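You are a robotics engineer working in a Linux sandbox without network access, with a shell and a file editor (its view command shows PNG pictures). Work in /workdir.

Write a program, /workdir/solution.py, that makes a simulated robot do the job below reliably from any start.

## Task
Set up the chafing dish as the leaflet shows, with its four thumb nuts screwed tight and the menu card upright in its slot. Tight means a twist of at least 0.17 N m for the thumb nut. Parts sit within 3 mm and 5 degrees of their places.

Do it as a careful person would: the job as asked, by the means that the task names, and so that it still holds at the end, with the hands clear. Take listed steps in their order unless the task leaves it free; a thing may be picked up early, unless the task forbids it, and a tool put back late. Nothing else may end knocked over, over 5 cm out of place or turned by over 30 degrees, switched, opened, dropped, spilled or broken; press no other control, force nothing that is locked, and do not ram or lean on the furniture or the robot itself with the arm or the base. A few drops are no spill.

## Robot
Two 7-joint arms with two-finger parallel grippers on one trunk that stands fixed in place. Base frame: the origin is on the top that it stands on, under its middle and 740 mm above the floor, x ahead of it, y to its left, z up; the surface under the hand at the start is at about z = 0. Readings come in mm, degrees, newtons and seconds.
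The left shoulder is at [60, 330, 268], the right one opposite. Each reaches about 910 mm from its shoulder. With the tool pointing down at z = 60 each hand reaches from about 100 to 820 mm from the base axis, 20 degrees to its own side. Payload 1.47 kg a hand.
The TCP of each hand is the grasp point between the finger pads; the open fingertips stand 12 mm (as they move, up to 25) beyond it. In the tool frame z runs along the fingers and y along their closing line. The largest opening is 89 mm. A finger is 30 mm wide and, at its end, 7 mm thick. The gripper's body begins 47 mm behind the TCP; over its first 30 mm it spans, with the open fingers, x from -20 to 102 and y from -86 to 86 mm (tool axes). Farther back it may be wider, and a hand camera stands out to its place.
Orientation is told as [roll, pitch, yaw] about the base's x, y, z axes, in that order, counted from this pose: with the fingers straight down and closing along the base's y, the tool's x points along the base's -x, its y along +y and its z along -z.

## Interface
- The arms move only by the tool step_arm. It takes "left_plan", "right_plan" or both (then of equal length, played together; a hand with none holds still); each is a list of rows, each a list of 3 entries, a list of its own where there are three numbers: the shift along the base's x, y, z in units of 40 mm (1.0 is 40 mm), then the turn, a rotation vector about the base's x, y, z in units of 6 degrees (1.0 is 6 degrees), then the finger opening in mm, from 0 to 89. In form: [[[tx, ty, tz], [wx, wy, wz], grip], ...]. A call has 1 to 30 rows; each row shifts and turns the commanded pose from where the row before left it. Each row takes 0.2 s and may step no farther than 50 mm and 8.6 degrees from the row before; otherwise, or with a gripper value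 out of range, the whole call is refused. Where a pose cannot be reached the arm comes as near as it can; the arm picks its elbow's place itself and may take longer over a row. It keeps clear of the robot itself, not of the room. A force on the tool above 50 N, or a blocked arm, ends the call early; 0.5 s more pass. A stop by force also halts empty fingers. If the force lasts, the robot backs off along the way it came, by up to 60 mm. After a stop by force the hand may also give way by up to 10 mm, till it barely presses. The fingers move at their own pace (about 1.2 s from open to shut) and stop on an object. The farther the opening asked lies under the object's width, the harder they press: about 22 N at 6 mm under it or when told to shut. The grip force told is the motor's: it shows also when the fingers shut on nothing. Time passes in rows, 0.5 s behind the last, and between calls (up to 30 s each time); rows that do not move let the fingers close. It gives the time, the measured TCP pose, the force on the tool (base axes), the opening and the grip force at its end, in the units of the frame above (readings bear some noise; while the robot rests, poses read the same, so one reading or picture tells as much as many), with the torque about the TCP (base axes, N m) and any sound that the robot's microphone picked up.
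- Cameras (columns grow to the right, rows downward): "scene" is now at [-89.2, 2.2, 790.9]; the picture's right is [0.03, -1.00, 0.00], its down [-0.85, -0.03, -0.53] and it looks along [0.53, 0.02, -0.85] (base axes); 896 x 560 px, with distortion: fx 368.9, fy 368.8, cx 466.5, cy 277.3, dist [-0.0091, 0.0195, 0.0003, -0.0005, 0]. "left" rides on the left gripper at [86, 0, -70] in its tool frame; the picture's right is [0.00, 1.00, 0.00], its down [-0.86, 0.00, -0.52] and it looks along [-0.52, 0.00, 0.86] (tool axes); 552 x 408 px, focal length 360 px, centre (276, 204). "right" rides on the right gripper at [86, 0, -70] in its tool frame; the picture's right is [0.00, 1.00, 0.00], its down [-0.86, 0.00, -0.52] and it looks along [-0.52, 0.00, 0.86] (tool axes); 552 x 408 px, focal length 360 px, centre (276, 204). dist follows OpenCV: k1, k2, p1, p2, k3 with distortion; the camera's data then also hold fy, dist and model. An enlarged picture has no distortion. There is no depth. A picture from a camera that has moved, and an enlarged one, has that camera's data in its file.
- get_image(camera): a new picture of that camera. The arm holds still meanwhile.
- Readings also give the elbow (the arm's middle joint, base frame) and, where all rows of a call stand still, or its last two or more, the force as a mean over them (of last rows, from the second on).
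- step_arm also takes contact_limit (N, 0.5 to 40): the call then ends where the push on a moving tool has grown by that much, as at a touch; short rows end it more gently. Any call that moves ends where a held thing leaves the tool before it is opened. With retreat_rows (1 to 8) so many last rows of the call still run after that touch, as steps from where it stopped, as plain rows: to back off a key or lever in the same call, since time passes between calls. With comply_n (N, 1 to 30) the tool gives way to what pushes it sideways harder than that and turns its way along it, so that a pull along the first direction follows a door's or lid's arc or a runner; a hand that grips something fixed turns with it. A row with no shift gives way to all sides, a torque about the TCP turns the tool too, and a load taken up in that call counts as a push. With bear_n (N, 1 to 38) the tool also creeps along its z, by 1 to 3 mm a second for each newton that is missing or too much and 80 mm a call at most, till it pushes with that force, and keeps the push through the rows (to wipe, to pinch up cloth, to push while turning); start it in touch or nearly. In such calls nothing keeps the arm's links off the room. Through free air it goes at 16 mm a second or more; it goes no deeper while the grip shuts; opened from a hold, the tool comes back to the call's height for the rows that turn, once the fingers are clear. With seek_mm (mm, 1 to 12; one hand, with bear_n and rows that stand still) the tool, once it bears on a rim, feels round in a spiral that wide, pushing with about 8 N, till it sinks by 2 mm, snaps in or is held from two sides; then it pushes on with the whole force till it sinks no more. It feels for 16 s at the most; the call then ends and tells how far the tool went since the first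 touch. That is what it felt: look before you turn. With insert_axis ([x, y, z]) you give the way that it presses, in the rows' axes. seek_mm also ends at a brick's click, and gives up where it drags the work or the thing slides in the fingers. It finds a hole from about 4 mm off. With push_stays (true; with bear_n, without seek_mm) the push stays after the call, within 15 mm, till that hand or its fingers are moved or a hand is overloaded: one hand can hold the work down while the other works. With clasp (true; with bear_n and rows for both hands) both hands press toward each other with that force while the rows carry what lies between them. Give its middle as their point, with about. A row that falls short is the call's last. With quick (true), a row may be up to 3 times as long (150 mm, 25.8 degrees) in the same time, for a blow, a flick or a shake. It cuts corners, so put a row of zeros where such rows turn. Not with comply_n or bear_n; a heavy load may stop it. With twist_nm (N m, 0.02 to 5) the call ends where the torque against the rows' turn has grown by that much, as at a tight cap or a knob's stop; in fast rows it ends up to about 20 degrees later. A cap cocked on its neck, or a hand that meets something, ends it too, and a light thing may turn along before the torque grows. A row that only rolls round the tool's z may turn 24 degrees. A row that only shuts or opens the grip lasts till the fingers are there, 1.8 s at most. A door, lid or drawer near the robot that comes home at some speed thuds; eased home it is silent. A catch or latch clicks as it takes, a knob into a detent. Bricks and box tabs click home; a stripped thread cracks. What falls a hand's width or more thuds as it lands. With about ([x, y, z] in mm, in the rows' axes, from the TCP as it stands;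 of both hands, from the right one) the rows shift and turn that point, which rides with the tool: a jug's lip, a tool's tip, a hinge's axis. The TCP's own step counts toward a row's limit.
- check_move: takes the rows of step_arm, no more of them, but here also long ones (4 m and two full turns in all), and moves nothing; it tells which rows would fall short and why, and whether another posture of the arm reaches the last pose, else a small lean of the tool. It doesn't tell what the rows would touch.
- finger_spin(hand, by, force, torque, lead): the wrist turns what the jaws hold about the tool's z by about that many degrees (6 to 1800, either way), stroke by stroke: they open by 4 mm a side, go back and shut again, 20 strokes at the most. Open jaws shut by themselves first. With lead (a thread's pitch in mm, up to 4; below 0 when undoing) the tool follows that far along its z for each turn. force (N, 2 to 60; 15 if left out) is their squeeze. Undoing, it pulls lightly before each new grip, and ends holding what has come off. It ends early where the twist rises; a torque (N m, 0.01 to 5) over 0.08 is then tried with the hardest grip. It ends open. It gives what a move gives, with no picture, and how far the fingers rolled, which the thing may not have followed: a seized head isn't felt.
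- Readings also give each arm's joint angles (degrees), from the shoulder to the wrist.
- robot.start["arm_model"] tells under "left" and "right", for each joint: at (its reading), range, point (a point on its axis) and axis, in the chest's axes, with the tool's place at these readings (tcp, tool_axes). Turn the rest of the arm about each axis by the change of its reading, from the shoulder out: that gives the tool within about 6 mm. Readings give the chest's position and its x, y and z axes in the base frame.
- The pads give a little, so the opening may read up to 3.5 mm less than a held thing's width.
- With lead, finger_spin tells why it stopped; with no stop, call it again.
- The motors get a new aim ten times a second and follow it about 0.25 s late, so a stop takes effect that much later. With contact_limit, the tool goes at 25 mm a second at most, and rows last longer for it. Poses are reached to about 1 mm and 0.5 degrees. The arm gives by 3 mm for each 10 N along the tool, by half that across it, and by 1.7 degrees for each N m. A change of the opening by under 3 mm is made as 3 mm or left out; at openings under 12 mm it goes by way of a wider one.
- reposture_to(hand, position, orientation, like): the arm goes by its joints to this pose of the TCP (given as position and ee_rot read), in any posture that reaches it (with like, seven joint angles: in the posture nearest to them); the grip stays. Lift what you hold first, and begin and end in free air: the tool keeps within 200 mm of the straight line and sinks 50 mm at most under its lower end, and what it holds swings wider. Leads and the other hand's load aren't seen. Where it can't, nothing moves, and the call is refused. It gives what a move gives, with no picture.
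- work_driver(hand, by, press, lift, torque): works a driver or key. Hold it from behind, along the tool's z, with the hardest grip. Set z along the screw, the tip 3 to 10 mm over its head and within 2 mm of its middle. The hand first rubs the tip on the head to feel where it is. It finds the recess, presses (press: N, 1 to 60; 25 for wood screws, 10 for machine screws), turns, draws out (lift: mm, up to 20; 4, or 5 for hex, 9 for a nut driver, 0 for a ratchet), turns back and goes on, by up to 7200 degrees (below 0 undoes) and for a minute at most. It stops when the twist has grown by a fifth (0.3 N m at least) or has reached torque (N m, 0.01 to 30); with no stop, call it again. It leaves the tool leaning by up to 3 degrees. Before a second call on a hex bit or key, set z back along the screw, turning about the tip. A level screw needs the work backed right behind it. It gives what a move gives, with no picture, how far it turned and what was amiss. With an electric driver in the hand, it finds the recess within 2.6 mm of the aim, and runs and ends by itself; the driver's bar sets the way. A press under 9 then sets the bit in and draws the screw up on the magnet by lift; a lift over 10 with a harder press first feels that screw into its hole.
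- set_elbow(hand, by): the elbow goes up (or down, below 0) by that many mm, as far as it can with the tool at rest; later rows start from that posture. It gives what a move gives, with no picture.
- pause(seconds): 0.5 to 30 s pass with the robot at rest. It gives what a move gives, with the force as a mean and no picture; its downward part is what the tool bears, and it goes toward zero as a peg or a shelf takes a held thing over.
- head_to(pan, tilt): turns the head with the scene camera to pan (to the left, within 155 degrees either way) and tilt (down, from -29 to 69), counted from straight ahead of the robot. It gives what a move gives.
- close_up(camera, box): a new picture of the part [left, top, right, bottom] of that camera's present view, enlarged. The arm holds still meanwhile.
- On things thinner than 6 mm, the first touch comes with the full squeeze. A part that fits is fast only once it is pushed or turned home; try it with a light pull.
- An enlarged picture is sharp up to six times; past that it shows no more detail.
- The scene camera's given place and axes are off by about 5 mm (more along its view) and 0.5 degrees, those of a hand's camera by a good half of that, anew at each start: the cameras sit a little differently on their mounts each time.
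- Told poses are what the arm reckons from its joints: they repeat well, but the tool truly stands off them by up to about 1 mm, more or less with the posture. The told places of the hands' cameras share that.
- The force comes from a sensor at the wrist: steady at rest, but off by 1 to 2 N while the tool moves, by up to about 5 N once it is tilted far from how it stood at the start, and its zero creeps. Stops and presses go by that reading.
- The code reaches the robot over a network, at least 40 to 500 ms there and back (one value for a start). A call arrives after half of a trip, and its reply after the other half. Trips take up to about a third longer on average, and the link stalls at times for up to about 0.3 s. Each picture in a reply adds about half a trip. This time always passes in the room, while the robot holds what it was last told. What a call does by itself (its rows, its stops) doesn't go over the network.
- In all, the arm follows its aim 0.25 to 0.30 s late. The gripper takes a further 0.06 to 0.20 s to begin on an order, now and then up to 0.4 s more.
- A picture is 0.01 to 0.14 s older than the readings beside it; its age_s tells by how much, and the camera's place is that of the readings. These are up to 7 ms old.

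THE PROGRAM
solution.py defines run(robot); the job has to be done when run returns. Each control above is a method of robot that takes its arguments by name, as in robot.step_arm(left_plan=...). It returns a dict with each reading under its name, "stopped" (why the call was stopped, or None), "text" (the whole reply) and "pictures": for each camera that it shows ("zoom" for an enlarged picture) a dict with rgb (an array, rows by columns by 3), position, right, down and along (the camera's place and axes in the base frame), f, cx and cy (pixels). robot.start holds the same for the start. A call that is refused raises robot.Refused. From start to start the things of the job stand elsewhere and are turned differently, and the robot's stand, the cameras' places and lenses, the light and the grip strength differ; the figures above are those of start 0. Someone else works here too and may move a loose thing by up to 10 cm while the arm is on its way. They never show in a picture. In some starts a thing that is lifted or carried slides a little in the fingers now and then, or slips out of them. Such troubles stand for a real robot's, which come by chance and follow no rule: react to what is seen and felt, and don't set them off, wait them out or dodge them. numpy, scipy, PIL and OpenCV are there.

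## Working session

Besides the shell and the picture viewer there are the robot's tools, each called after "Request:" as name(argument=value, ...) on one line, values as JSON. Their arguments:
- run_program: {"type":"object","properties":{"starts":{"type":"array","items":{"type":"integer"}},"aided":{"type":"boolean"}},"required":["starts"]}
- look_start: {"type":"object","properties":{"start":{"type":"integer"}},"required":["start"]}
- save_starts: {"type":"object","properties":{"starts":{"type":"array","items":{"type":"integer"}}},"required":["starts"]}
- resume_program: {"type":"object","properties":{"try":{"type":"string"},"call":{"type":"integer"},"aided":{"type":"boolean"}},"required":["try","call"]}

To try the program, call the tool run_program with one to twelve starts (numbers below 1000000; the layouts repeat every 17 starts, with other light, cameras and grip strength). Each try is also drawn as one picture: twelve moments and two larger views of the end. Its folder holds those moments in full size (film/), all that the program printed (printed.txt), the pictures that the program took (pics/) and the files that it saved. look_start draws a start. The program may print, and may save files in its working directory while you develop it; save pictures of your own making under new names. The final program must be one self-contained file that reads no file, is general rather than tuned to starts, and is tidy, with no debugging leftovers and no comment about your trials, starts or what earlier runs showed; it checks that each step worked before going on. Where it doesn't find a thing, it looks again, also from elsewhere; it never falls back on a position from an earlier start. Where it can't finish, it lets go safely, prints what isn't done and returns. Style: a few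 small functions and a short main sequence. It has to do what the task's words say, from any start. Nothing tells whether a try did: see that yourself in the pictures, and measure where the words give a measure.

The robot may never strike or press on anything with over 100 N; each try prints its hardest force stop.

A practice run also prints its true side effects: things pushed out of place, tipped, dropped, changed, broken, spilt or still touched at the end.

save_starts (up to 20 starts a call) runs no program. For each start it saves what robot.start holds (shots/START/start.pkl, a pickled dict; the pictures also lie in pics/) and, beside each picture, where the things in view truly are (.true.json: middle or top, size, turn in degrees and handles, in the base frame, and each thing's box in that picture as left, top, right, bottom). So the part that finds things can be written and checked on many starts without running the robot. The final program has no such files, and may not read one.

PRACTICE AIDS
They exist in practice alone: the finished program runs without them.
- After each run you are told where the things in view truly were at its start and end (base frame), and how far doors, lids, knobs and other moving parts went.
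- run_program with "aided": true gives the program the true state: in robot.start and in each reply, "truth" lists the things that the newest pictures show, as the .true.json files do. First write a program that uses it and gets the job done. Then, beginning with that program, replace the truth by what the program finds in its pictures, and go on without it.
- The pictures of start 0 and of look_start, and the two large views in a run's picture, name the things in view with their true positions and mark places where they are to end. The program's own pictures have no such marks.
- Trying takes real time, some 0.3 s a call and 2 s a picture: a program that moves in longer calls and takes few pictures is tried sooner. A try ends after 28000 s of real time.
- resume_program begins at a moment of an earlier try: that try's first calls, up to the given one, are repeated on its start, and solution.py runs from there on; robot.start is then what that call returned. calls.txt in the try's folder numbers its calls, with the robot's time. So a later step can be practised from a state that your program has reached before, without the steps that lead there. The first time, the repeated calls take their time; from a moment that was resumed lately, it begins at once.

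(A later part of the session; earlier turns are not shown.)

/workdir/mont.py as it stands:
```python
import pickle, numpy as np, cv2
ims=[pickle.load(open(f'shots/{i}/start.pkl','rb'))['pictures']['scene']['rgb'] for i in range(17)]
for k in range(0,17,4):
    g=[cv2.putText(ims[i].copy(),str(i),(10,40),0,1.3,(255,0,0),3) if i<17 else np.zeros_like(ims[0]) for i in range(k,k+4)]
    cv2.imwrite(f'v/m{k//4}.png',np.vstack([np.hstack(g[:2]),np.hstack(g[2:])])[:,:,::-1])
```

View /workdir/v/m0.png

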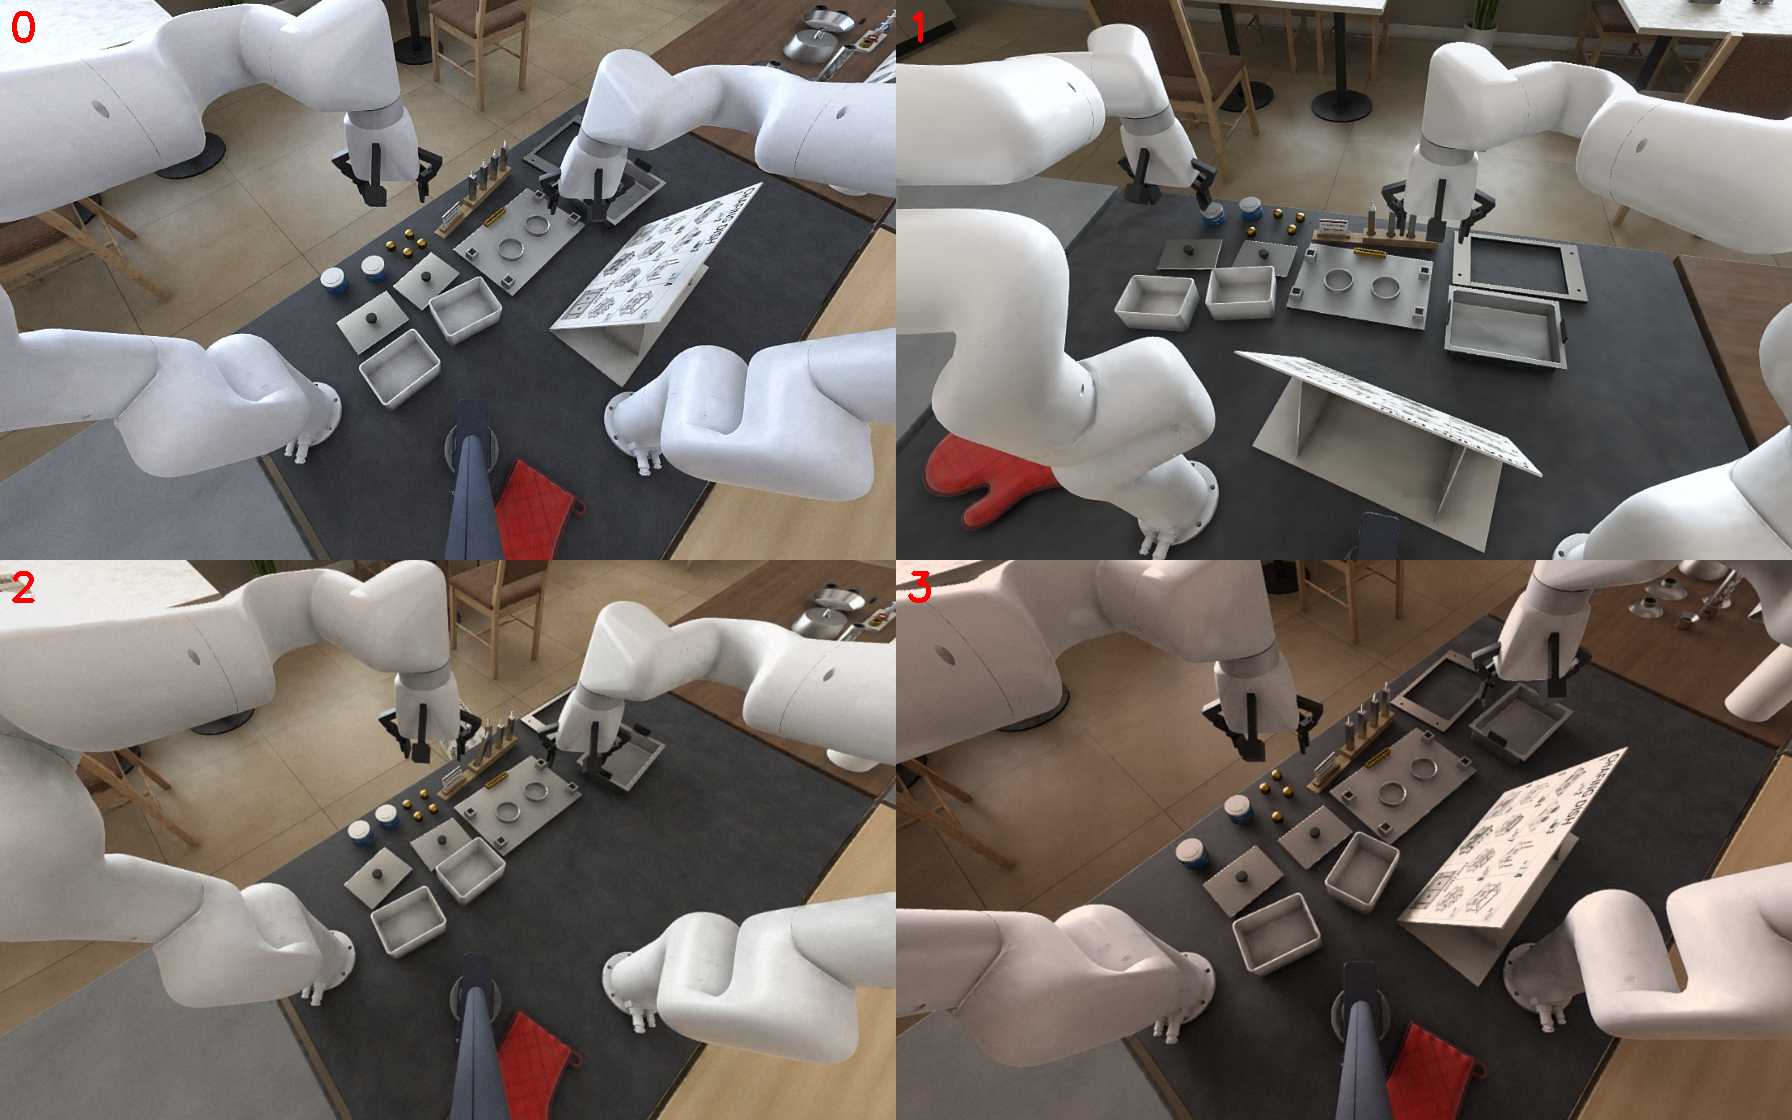

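View /workdir/v/m1.png

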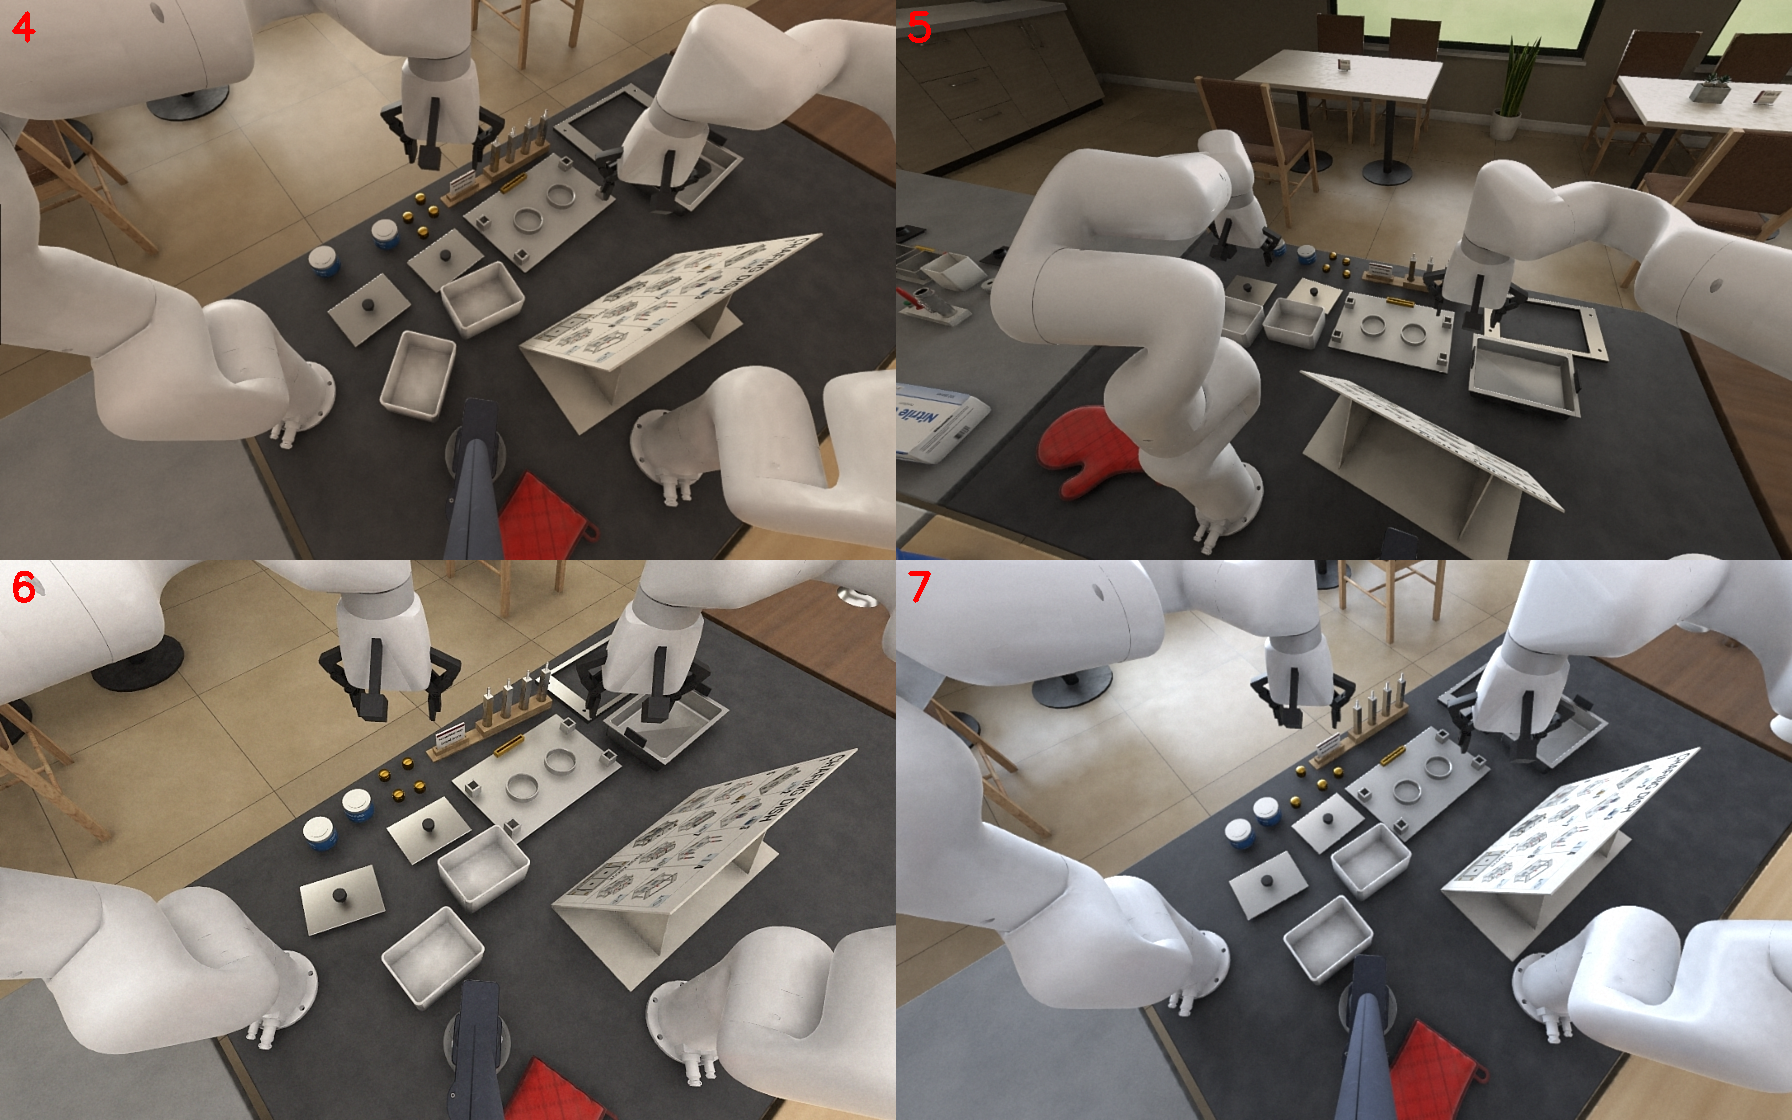

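View /workdir/v/m2.png

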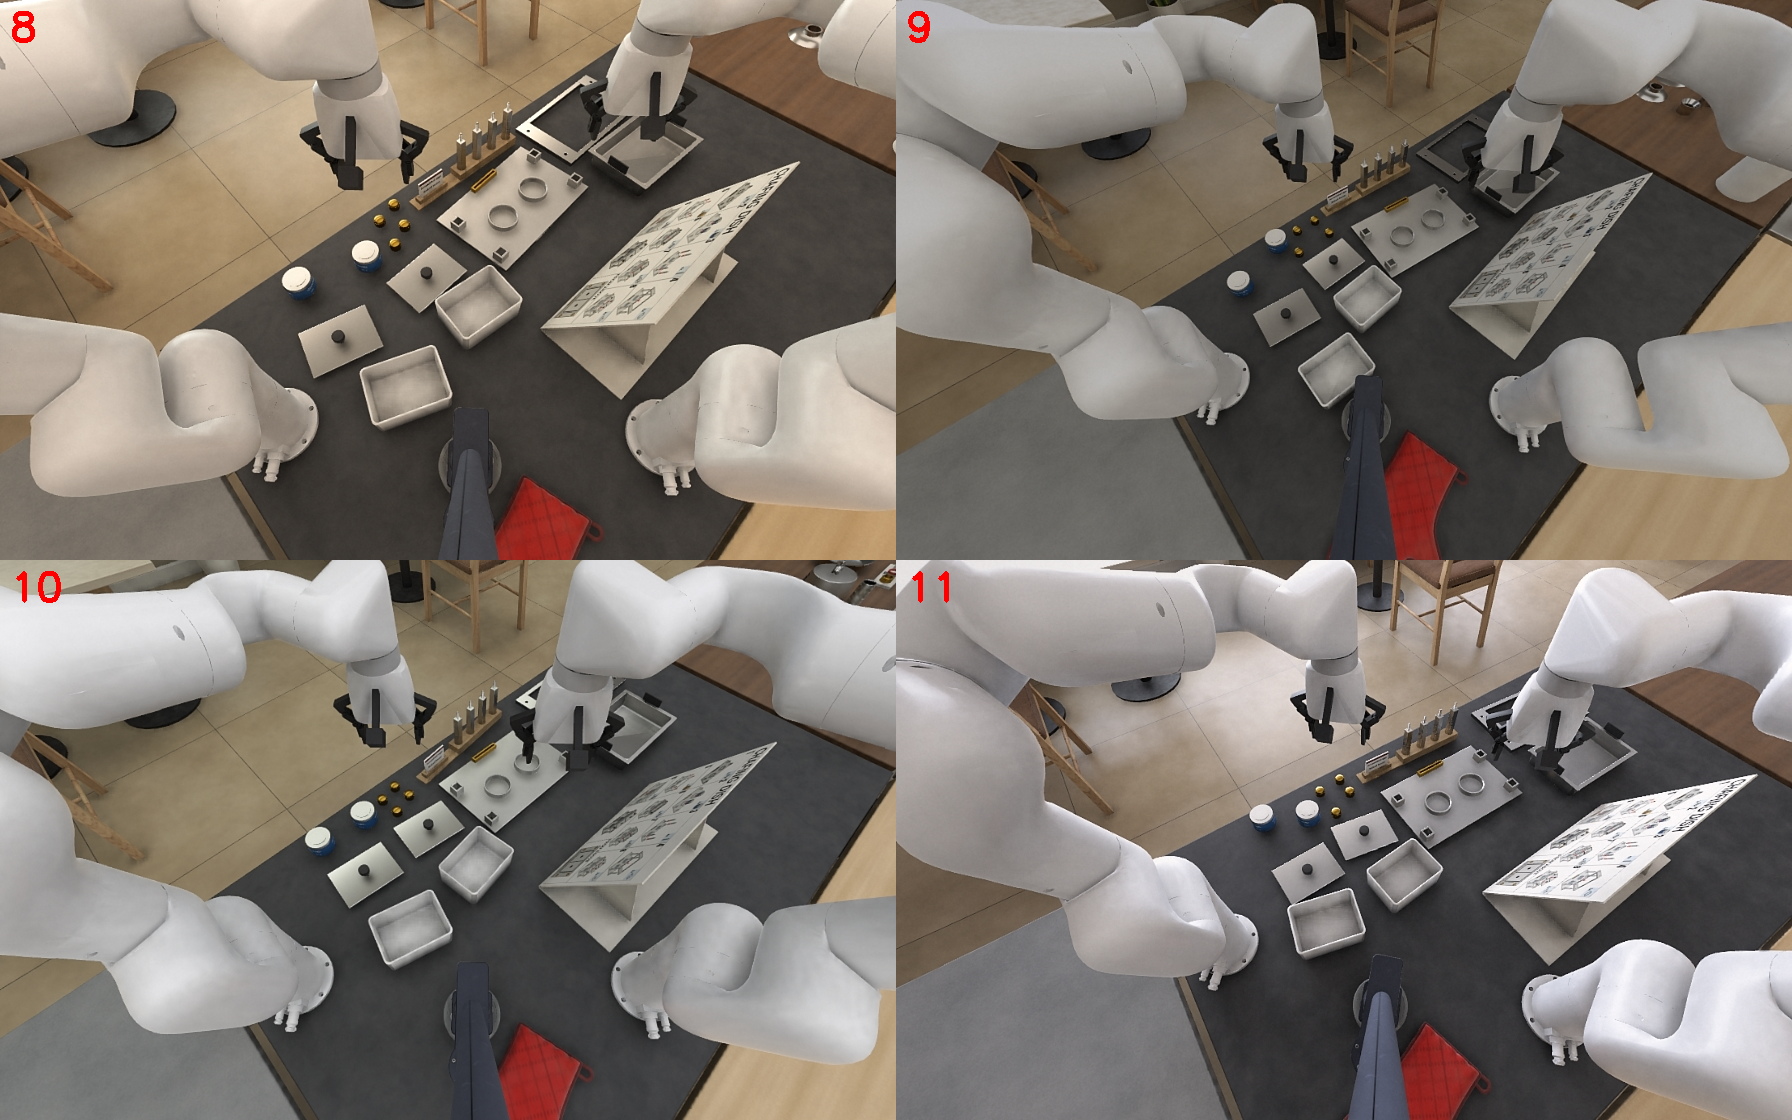

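View /workdir/v/m3.png

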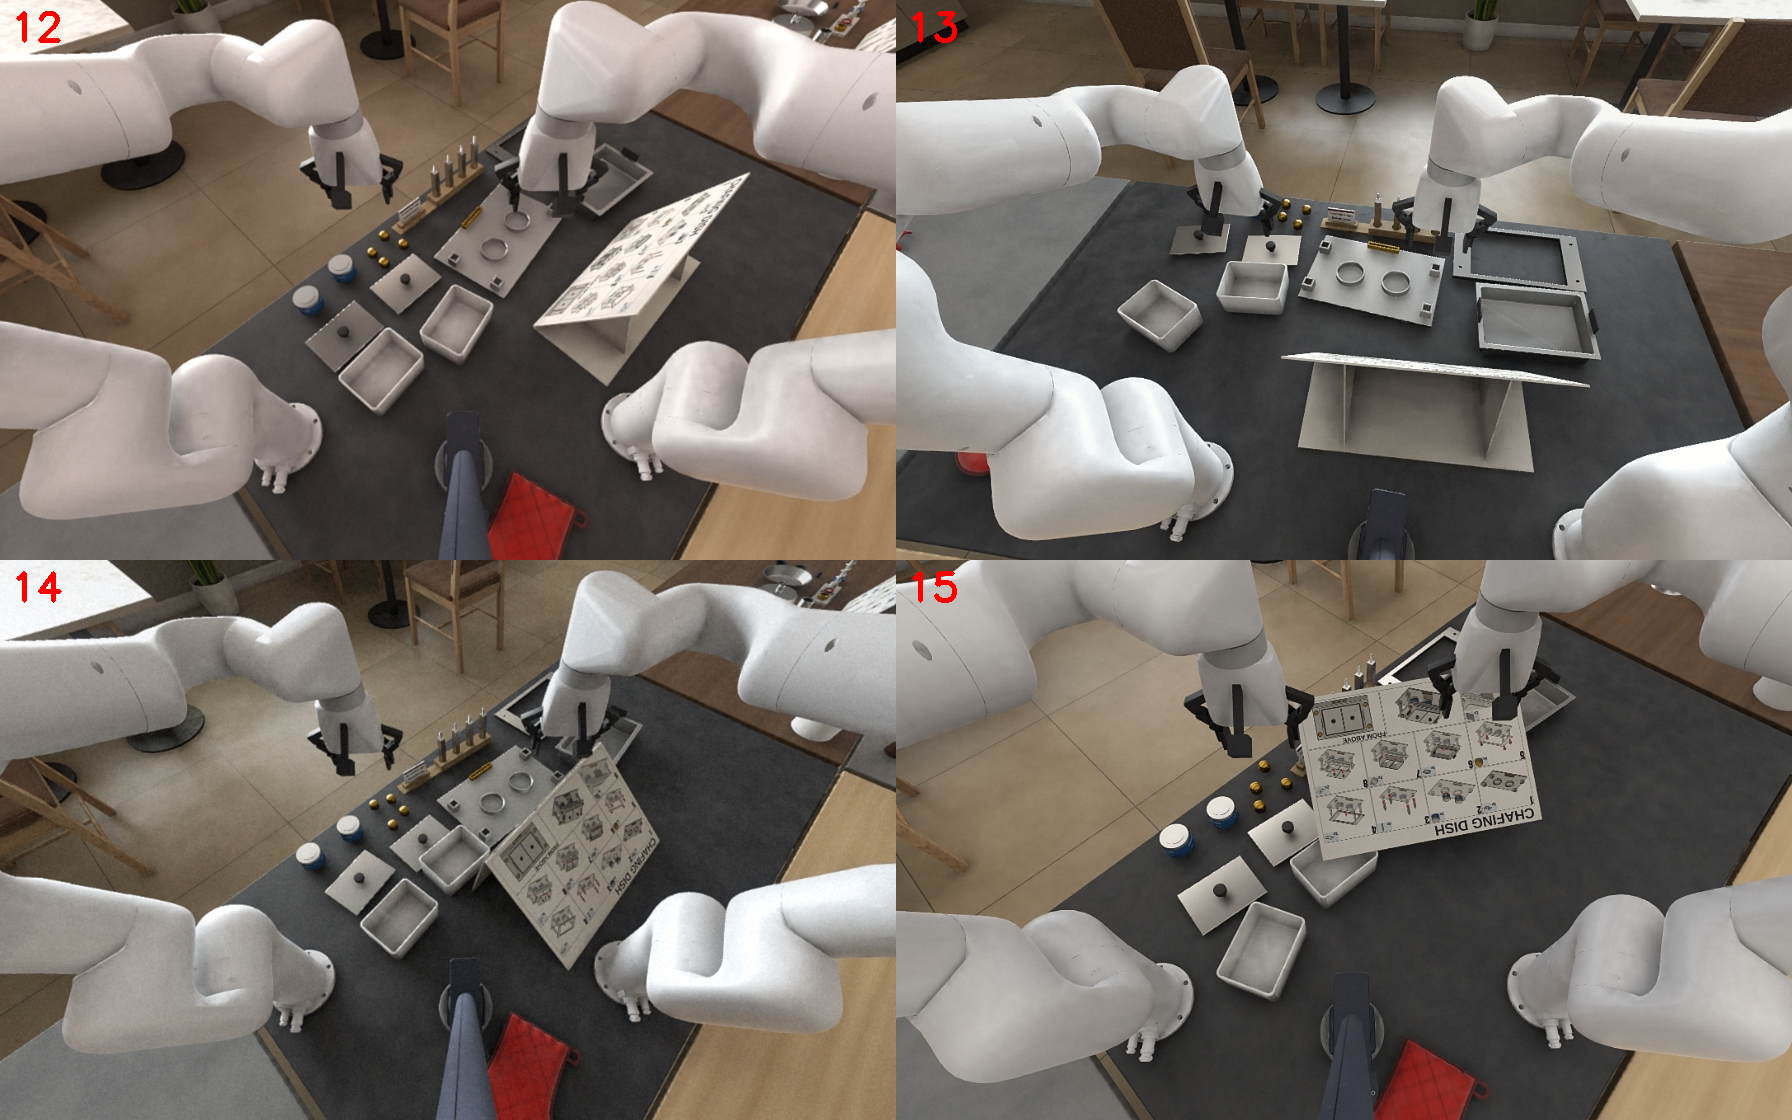

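```bash
cd /workdir; cat > solution.py <<'E'
import os, time, numpy as np, cv2
from scipy.spatial.transform import Rotation as Rot
def rot(r): return Rot.from_euler('xyz', r, degrees=True)
def go(robot, st, hand, p, e, grip=89, **kw):
    p0=np.array(st[hand+'_position']); r0=rot(st[hand+'_ee_rot'])
    d=np.array(p)-p0; w=np.degrees((rot(e)*r0.inv()).as_rotvec())
    n=int(max(1,np.ceil(np.linalg.norm(d)/40),np.ceil(np.linalg.norm(w)/8)))
    t=time.time()
    r=robot.step_arm(**{hand+'_plan':[[list(d/n/40),list(w/n/6),grip]]*n},**kw)
    print('---',n,time.time()-t,list(r['pictures']) if 'pictures' in r else None); print(r['text'])
    return r
def run(robot):
    print(os.getcwd(), os.listdir('.'), os.path.exists('/workdir/mont.py'), dir(robot))
    s=robot.start
    s=go(robot,s,'left',[365,350,330],[0,0,0])
    s=go(robot,s,'right',[500,-150,330],[0,0,0])
    s=go(robot,s,'right',[480,-150,300],[0,0,-135])
    t=time.time(); r=robot.get_image(camera='right'); print(time.time()-t, r['text'], r.keys())
    for b in [[0,0,276,204],[276,0,552,204],[0,204,276,408],[276,204,552,408],[138,102,414,306]]:
        t=time.time(); r=robot.close_up(camera='right',box=b); print(time.time()-t, r['text'], {k:(v if k!='rgb' else v.shape) for k,v in r['pictures']['zoom'].items()})
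    r=robot.get_image(camera='scene')
    r=robot.close_up(camera='scene',box=[540,170,780,390]);print({k:(v if k!='rgb' else v.shape) for k,v in r['pictures']['zoom'].items()})
    r=robot.close_up(camera='scene',box=[300,100,700,420]);print({k:(v if k!='rgb' else v.shape) for k,v in r['pictures']['zoom'].items()})
    print(robot.check_move(right_plan=[[[10,0,0],[0,0,0],89],[[10,0,0],[0,0,0],89]]))
E
```

```text
(no output)
```

Request:
run_program(starts=[0], aided=true)

```text
start 0: the program ran to its end; ended at 13 s after 13 calls; force stops 0; side effects: none; picture: runs/003_start0/film.png
truly, at the start (base frame, mm): burner tray middle [525.0, -119.0, 17.0], turned 138.0 degrees; square leg middle [771.0, -76.0, 66.0], turned 144.0 degrees; square leg middle [731.0, -46.0, 66.0], turned 144.0 degrees; square leg middle [690.0, -17.0, 66.0], turned 144.0 degrees; square leg middle [650.0, 12.0, 66.0], turned 144.0 degrees; fuel can middle [405.0, 251.0, 21.0], turned 129.0 degrees; fuel can middle [367.0, 343.0, 21.0], turned 127.0 degrees; pan frame middle [891.0, -307.0, 6.0], turned 139.0 degrees; water pan middle [684.0, -392.0, 35.0], turned 133.0 degrees; food dish middle [288.0, 21.0, 32.0], turned -149.0 degrees; dish lid middle [384.0, 120.0, 16.0], turned -129.0 degrees; food dish middle [148.0, 149.0, 32.0], turned -139.0 degrees; dish lid middle [268.0, 235.0, 16.0], turned -139.0 degrees; menu card middle [573.0, 68.0, 33.0], turned 144.0 degrees; thumb nut middle [526.0, 179.0, 10.0], turned 131.0 degrees; thumb nut middle [485.0, 224.0, 10.0], turned 153.0 degrees
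truly, at the end (base frame, mm): burner tray middle [525.0, -119.0, 17.0], turned 138.0 degrees; square leg middle [771.0, -76.0, 66.0], turned 144.0 degrees; square leg middle [731.0, -46.0, 66.0], turned 144.0 degrees; square leg middle [690.0, -17.0, 66.0], turned 144.0 degrees; square leg middle [650.0, 12.0, 66.0], turned 144.0 degrees; fuel can middle [405.0, 251.0, 21.0], turned 129.0 degrees; fuel can middle [367.0, 343.0, 21.0], turned 127.0 degrees; pan frame middle [891.0, -307.0, 6.0], turned 139.0 degrees; water pan middle [684.0, -392.0, 35.0], turned 133.0 degrees; food dish middle [288.0, 21.0, 32.0], turned -149.0 degrees; dish lid middle [384.0, 120.0, 16.0], turned -129.0 degrees; food dish middle [148.0, 149.0, 32.0], turned -139.0 degrees; dish lid middle [268.0, 235.0, 16.0], turned -139.0 degrees; menu card middle [573.0, 68.0, 33.0], turned 144.0 degrees; thumb nut middle [526.0, 179.0, 10.0], turned 131.0 degrees; thumb nut middle [485.0, 224.0, 10.0], turned 153.0 degrees
t: row 1, 2 (row 1: the arm is stretched; short by 183.0 mm and 0.0 degrees; no clear posture reaches the last pose from here)', 'right hand would fall short': 'row 1, 2 (row 1: the arm is stretched; short by 183.0 mm and 0.0 degrees; no clear posture reaches the last pose from here)', 'truth': [{'name': 'burner tray', 'centre': [525.0, -119.0, 17.0], 'size': [310.0, 202.0, 34.0], 'yaw': 138.0, 'tilt': 0, 'foot_top_z': [0.0, 34.0]}, {'name': 'square leg', 'centre': [771.0, -76.0, 66.0], 'size': [16.0, 16.0, 121.0], 'yaw': 144.0, 'tilt': 0, 'foot_top_z': [5.0, 126.0]}, {'name': 'square leg', 'centre': [731.0, -46.0, 66.0], 'size': [16.0, 16.0, 121.0], 'yaw': 144.0, 'tilt': 0, 'foot_top_z': [5.0, 126.0]}, {'name': 'square leg', 'centre': [690.0, -17.0, 66.0], 'size': [16.0, 16.0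, 121.0], 'yaw': 144.0, 'tilt': 0, 'foot_top_z': [5.0, 126.0]}, {'name': 'square leg', 'centre': [650.0, 12.0, 66.0], 'size': [16.0, 16.0, 121.0], 'yaw': 144.0, 'tilt': 0, 'foot_top_z': [5.0, 126.0]}, {'name': 'fuel can', 'centre': [405.0, 251.0, 21.0], 'size': [58.0, 58.0, 42.0], 'yaw': 129.0, 'tilt': 0, 'foot_top_z': [0.0, 42.0]}, {'name': 'fuel can', 'centre': [367.0, 343.0, 21.0], 'size': [58.0, 58.0, 42.0], 'yaw': 127.0, 'tilt': 0, 'foot_top_z': [0.0, 42.0]}, {'name': 'pan frame', 'centre': [891.0, -307.0, 6.0], 'size': [306.0, 178.0, 12.0], 'yaw': 139.0, 'tilt': 0, 'foot_top_z': [0.0, 12.0]}, {'name': 'water pan', 'centre': [684.0, -392.0, 35.0], 'size': [236.0, 166.0, 70.0], 'yaw': 133.0, 'tilt': 0, 'foot_top_z': [0.0, 70.0]}, {'name': 'food dish', 'centre': [288.0, 21.0, 32.0], 'size': [102.0, 138.0, 64.0], 'yaw': -149.0, 'tilt': 0, 'foot_top_z': [0.0, 64.0]}, {'name': 'dish lid', 'centre': [384.0, 120.0, 16.0], 'size': [100.0, 138.0, 31.0], 'yaw': -129.0, 'tilt': 0, 'foot_top_z': [0.0, 31.0]}, {'name': 'food dish', 'centre': [148.0, 149.0, 32.0], 'size': [102.0, 138.0, 64.0], 'yaw': -139.0, 'tilt': 0, 'foot_top_z': [0.0, 64.0]}, {'name': 'dish lid', 'centre': [268.0, 235.0, 16.0], 'size': [100.0, 138.0, 31.0], 'yaw': -139.0, 'tilt': 0, 'foot_top_z': [0.0, 31.0]}, {'name': 'menu card', 'centre': [573.0, 68.0, 33.0], 'size': [70.0, 4.0, 55.0], 'yaw': 144.0, 'tilt': 0, 'foot_top_z': [5.0, 60.0]}, {'name': 'thumb nut', 'centre': [526.0, 179.0, 10.0], 'size': [25.0, 25.0, 20.0], 'yaw': 131.0, 'tilt': 0, 'foot_top_z': [0.0, 20.0]}, {'name': 'thumb nut', 'centre': [485.0, 224.0, 10.0], 'size': [25.0, 25.0, 20.0], 'yaw': 153.0, 'tilt': 0, 'foot_top_z': [0.0, 20.0]}], 'pictures': {}}
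```

```bash
cd /workdir; ls -R runs/003_start0; cut -c1-600 runs/003_start0/printed.txt | head -90; cat runs/003_start0/calls.txt | cut -c1-200
```

```text
runs/003_start0:
calls.txt
film
film.png
pics
printed.txt
solution.py

runs/003_start0/film:
00_0s.png
01_0s.png
02_8s.png
03_8s.png
04_8s.png
05_8s.png
06_11s.png
07_11s.png
08_11s.png
09_11s.png
10_13s.png
11_13s.png

runs/003_start0/pics:
000_left.json
000_left.png
000_right.json
000_right.png
000_scene.json
000_scene.png
005_right.json
005_right.png
006_zoom.json
006_zoom.png
007_zoom.json
007_zoom.png
008_zoom.json
008_zoom.png
009_zoom.json
009_zoom.png
010_zoom.json
010_zoom.png
011_scene.json
011_scene.png
012_zoom.json
012_zoom.png
013_zoom.json
013_zoom.png
/workdir/runs/003_start0 ['.link', 'solution.py', 'printed.txt', 'pics'] True ['Refused', '__class__', '__copy__', '__deepcopy__', '__delattr__', '__dict__', '__dir__', '__doc__', '__eq__', '__firstlineno__', '__format__', '__ge__', '__getattr__', '__getattribute__', '__getstate__', '__gt__', '__hash__', '__init__', '__init_subclass__', '__le__', '__lt__', '__module__', '__ne__', '__new__', '__reduce__', '__reduce_ex__', '__repr__', '__setattr__', '__sizeof__', '__static_attributes__', '__str__', '__subclasshook__', '__weakref__', '_answer', '_n', 'start']
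--- 6 1.464684247970581 []
time: 1.9
left_position: [364.6, 350.2, 329.3]
left_ee_rot: [-0.2, 0.0, 0.1]
left_force: [-0.2, -0.2, 0.0]
left_wrist_torque: [0.03, -0.03, 0.01]
left_finger_gap: 88.8
left_finger_force: 0.1
left_joint angles: [34.5, -39.4, -26.7, 130.2, -16.5, 86.2, -165.5]
left_elbow: [-50.2, 433.9, 524.2]
right_position: [418.6, -197.4, 245.3]
right_ee_rot: [0.0, 0.0, 0.0]
right_force: [0.1, 0.0, -0.1]
right_wrist_torque: [0.0, 0.01, 0.0]
right_finger_gap: 88.8
right_finger_force: 0.1
right_joint angles: [65.9, -23.4, -40.3, 131.4, -16.1, 67.8, -145.7]
right_elbow: [57.8, -417.0, 553.0]
left joints allow a turn about the tool's z of: [80.0, -360.0]
chest position: [0.0, 0.1, 268.1]
chest axes: [[1.0, 0.0001, 0.0], [-0.0001, 1.0, 0.0], [0.0, 0.0, 1.0]]
head pan, tilt: [1.7, 58.0]
--- 4 1.2085530757904053 []
time: 3.6
left_position: [364.4, 349.7, 329.6]
left_ee_rot: [0.0, -0.1, 0.1]
left_force: [-0.1, -0.3, -0.1]
left_wrist_torque: [0.04, -0.01, 0.01]
left_finger_gap: 88.8
left_finger_force: 0.1
left_joint angles: [34.5, -39.4, -26.5, 130.2, -16.5, 86.3, -165.4]
left_elbow: [-50.2, 433.9, 524.2]
right_position: [499.8, -150.0, 330.3]
right_ee_rot: [0.0, 0.1, 0.0]
right_force: [0.1, -0.2, 0.0]
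right_wrist_torque: [0.03, 0.0, -0.01]
right_finger_gap: 88.8
right_finger_force: 0.1
right_joint angles: [69.2, -1.0, -46.5, 100.9, -0.7, 79.9, -157.1]
right_elbow: [107.0, -314.8, 562.0]
right joints allow a turn about the tool's z of: [330.0, -10.0]
chest position: [0.0, 0.1, 268.1]
chest axes: [[1.0, 0.0001, 0.0], [-0.0001, 1.0, 0.0], [0.0, 0.0, 1.0]]
head pan, tilt: [1.7, 58.0]
--- 17 3.2380549907684326 []
time: 7.9
left_position: [364.5, 349.6, 329.7]
left_ee_rot: [0.0, 0.0, 0.1]
left_force: [-0.1, -0.2, -0.1]
left_wrist_torque: [0.04, -0.01, 0.0]
left_finger_gap: 88.8
left_finger_force: 0.1
left_joint angles: [34.5, -39.4, -26.5, 130.2, -16.5, 86.3, -165.4]
left_elbow: [-50.2, 433.9, 524.2]
right_position: [479.4, -149.7, 298.9]
right_ee_rot: [-0.1, -0.2, -135.0]
right_force: [0.1, -0.2, -0.1]
right_wrist_torque: [0.03, 0.02, 0.0]
right_finger_gap: 88.8
right_finger_force: 0.1
right_joint angles: [60.3, -5.2, -35.5, 109.9, -3.1, 74.6, -19.3]
right_elbow: [94.1, -331.0, 564.0]
right joints allow a turn about the tool's z of: [190.0, -200.0]
chest position: [0.0, 0.1, 268.1]
chest axes: [[1.0, 0.0, 0.0], [0.0, 1.0, 0.0], [0.0, 0.0, 1.0]]
head pan, tilt: [1.7, 58.0]
1.358499526977539 taken dict_keys(['stopped', 'text', 'taken', 'truth', 'pictures'])
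0.8713929653167725 2.00 times; it has an f, cx and cy of its own {'position': array([541.3, -87.5, 369.3]), 'right': array([ 0.7104, -0.7038, -0.0035]), 'down': array([-0.6001, -0.6083,  0.5195]), 'along': array([-0.3677, -0.3669, -0.8545]), 'f': 720.4, 'cx': 552.0, 'cy': 408.0, 'age_s': 0.04, 'rgb': (408, 552, 3)}
0.8431272506713867 2.00 times; it has an f, cx and cy of its own {'position': array([541.3, -87.5, 369.3]), 'right': array([ 0.7105, -0.7037, -0.0035]), 'down': array([-0.6   , -0.6084,  0.5195]), 'along': array([-0.3677, -0.367 , -0.8545]), 'f': 720.4, 'cx': 0.0, 'cy': 408.0, 'age_s': 0.024, 'rgb': (408, 552, 3)}
0.8815457820892334 2.00 times; it has an f, cx and cy of its own {'position': array([541.3, -87.5, 369.3]), 'right': array([ 0.7105, -0.7037, -0.0035]), 'down': array([-0.6   , -0.6084,  0.5195]), 'along': array([-0.3677, -0.367 , -0.8545]), 'f': 720.4, 'cx': 552.0, 'cy': 0.0, 'age_s': 0.031, 'rgb': (408, 552, 3)}
0.8771731853485107 2.00 times; it has an f, cx and cy of its own {'position': array([541.3, -87.5, 369.3]), 'right': array([ 0.7105, -0.7037, -0.0035]), 'down': array([-0.6   , -0.6085,  0.5195]), 'along': array([-0.3677, -0.367 , -0.8545]), 'f': 720.4, 'cx': 0.0, 'cy': 0.0, 'age_s': 0.042, 'rgb': (408, 552, 3)}
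0.7943553924560547 2.00 times; it has an f, cx and cy of its own {'position': array([541.3, -87.5, 369.3]), 'right': array([ 0.7105, -0.7037, -0.0035]), 'down': array([-0.6   , -0.6085,  0.5195]), 'along': array([-0.3677, -0.367 , -0.8545]), 'f': 720.4, 'cx': 276.0, 'cy': 204.0, 'age_s': 0.029, 'rgb': (408, 552, 3)}
{'position': array([-89.2,   2.2, 790.9]), 'right': array([ 0.0299, -0.9996,  0.    ]), 'down': array([-0.8479, -0.0254, -0.5295]), 'along': array([ 0.5293,  0.0158, -0.8483]), 'f': 943.0, 'cx': -45.9, 'cy': 274.8, 'age_s': 0.041, 'rgb': (563, 896, 3)}
{'position': array([-89.2,   2.2, 790.9]), 'right': array([ 0.0299, -0.9996,  0.    ]), 'down': array([-0.8479, -0.0254, -0.5295]), 'along': array([ 0.5293,  0.0158, -0.8483]), 'f': 648.4, 'cx': 388.7, 'cy': 312.1, 'age_s': 0.035, 'rgb': (563, 896, 3)}
{'stopped': None, 'text': 'right hand would fall short: row 1, 2 (row 1: the arm is stretched; short by 183.0 mm and 0.0 degrees; no clear posture reaches the last pose from here)', 'right hand would fall short': 'row 1, 2 (row 1: the arm is stretched; short by 183.0 mm and 0.0 degrees; no clear posture reaches the last pose from here)', 'truth': [{'name': 'burner tray', 'centre': [525.0, -119.0, 17.0], 'size': [310.0, 202.0, 34.0], 'yaw': 138.0, 'tilt': 0, 'foot_top_z': [0.0, 34.0]}, {'name': 'square leg', 'centre': [771.0, -76.0, 66.0], 'size': [16.0, 16.0, 121.0], 'yaw': 144.0, 'tilt': 0, '
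1 1.9 s step_arm
2 3.6 s step_arm
3 7.9 s step_arm
4 8.2 s get_image
5 8.7 s close_up
6 9.1 s close_up
7 9.5 s close_up
8 10.1 s close_up
9 10.5 s close_up
10 10.9 s get_image
11 11.3 s close_up
12 11.8 s close_up
13 12.3 s check_move
```

```bash
cd /workdir; python3 -c "
import cv2,numpy as np
g=[cv2.imread(f'runs/003_start0/pics/00{i}_zoom.png') for i in (6,7,8,9)]
cv2.imwrite('v/a.png',np.vstack([np.hstack(g[:2]),np.hstack(g[2:])]))"
```

```text
(no output)
```

View /workdir/v/a.png

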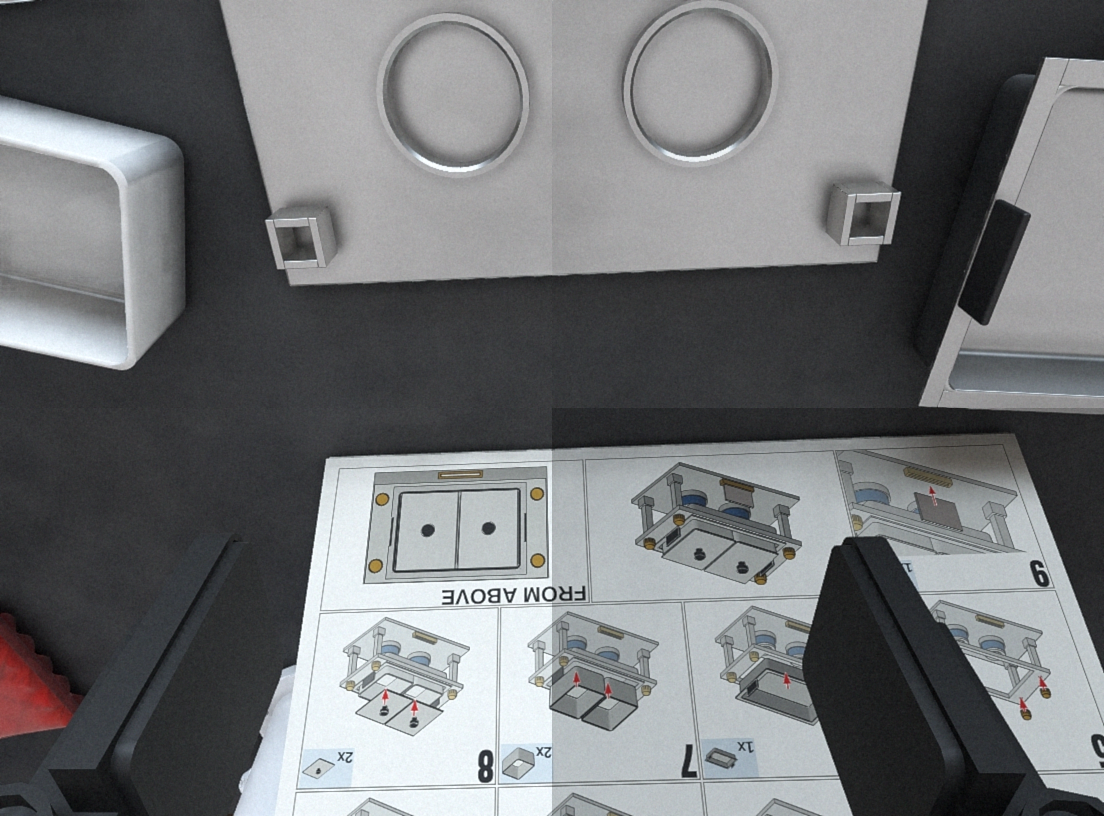

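View /workdir/runs/003_start0/pics/013_zoom.png

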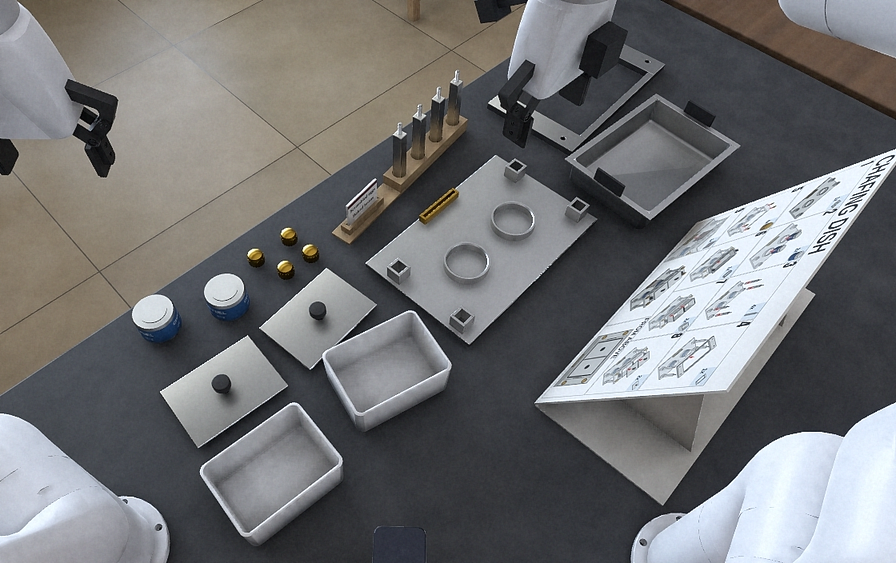

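```bash
cd /workdir; cat > solution.py <<'E'
import os, time, numpy as np, cv2, pickle
from scipy.spatial.transform import Rotation as Rot
def rot(r): return Rot.from_euler('xyz', r, degrees=True)
S={}
def go(robot, hand, p, e, grip=89, **kw):
    st=S['s']
    p0=np.array(st[hand+'_position']); r0=rot(st[hand+'_ee_rot'])
    d=np.array(p)-p0; w=np.degrees((rot(e)*r0.inv()).as_rotvec())
    n=int(max(1,np.ceil(np.linalg.norm(d)/40),np.ceil(np.linalg.norm(w)/8)))
    r=robot.step_arm(**{hand+'_plan':[[list(d/n/40),list(w/n/6),grip]]*n},**kw)
    print(hand,p,e,'->',r[hand+'_position'],r[hand+'_ee_rot'],r[hand+'_joint angles'],r['stopped'])
    S['s']=r
    return r
def zoom(robot,hand,P,half,name):
    st=S['s']; R=rot(st[hand+'_ee_rot']).as_matrix()@np.diag([-1,1,-1])
    c=np.array(st[hand+'_position'])+R@[86,0,-70]
    d=np.array(P)-c; x,y,z=d@R@[0,1,0],d@R@[-.856,0,-.517],d@R@[-.517,0,.856]
    u,v=276+360*x/z,204+360*y/z; h=min(max(360*half/z,34),204); w=h*552/408
    u=np.clip(u,w,552-w); v=np.clip(v,h,408-h)
    r=robot.close_up(camera=hand,box=[float(u-w),float(v-h),float(u+w),float(v+h)])
    pickle.dump(r['pictures']['zoom'],open(name+'.pkl','wb'))
def run(robot):
    S['s']=robot.start
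    go(robot,'left',[365,350,330],[0,0,0])
    go(robot,'right',[500,-150,330],[0,0,0])
    go(robot,'right',[540,-170,300],[0,-30,-135])
    r=robot.get_image(camera='right')
    for b in [[60,0,336,204],[216,0,492,204],[60,130,336,334],[216,130,492,334]]:
        robot.close_up(camera='right',box=b)
    go(robot,'right',[525,-119,250],[0,0,-132])
    zoom(robot,'right',[525,-119,0],200,'tray0')
    go(robot,'right',[525,-119,220],[0,0,48-180+90])
    zoom(robot,'right',[525,-119,0],200,'tray1')
    go(robot,'right',[560,-90,200],[0,0,-42])
    zoom(robot,'right',[590,-50,10],50,'slot')
    zoom(robot,'right',[690,-17,66],90,'legs0')
    go(robot,'right',[684,-392,220],[0,0,-47])
    zoom(robot,'right',[684,-392,35],150,'pan0')
    go(robot,'right',[640,-350,160],[0,-20,-47])
    zoom(robot,'right',[684,-392,35],150,'pan1')
    go(robot,'right',[780,-300,220],[0,0,-41])
    zoom(robot,'right',[891,-307,6],170,'frame0')
    go(robot,'right',[740,-250,130],[0,-20,-41])
    zoom(robot,'right',[891,-307,6],170,'frame1')
    zoom(robot,'right',[785,-215,6],60,'frame2')
    go(robot,'right',[600,-350,330],[0,0,-41])
    go(robot,'left',[480,200,200],[0,0,-36])
    zoom(robot,'left',[500,190,10],60,'nuts0')
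    zoom(robot,'left',[384,251,20],60,'can0')
    go(robot,'left',[470,200,70],[0,-25,-36])
    zoom(robot,'left',[520,170,10],40,'nuts1')
    zoom(robot,'left',[573,68,33],50,'card0')
    go(robot,'left',[400,120,200],[0,0,-90])
    zoom(robot,'left',[384,120,10],90,'lid0')
    zoom(robot,'left',[288,21,32],100,'dish0')
    go(robot,'left',[620,140,200],[0,0,-126])
    go(robot,'left',[700,120,90],[0,-30,-126])
    zoom(robot,'left',[573,68,33],50,'card1')
    zoom(robot,'left',[680,-10,66],90,'legs1')
    zoom(robot,'left',[650,12,110],25,'legs2')
    zoom(robot,'left',[650,12,20],25,'legs3')
    zoom(robot,'left',[590,-50,10],50,'slot1')
E
```

```text
(no output)
```

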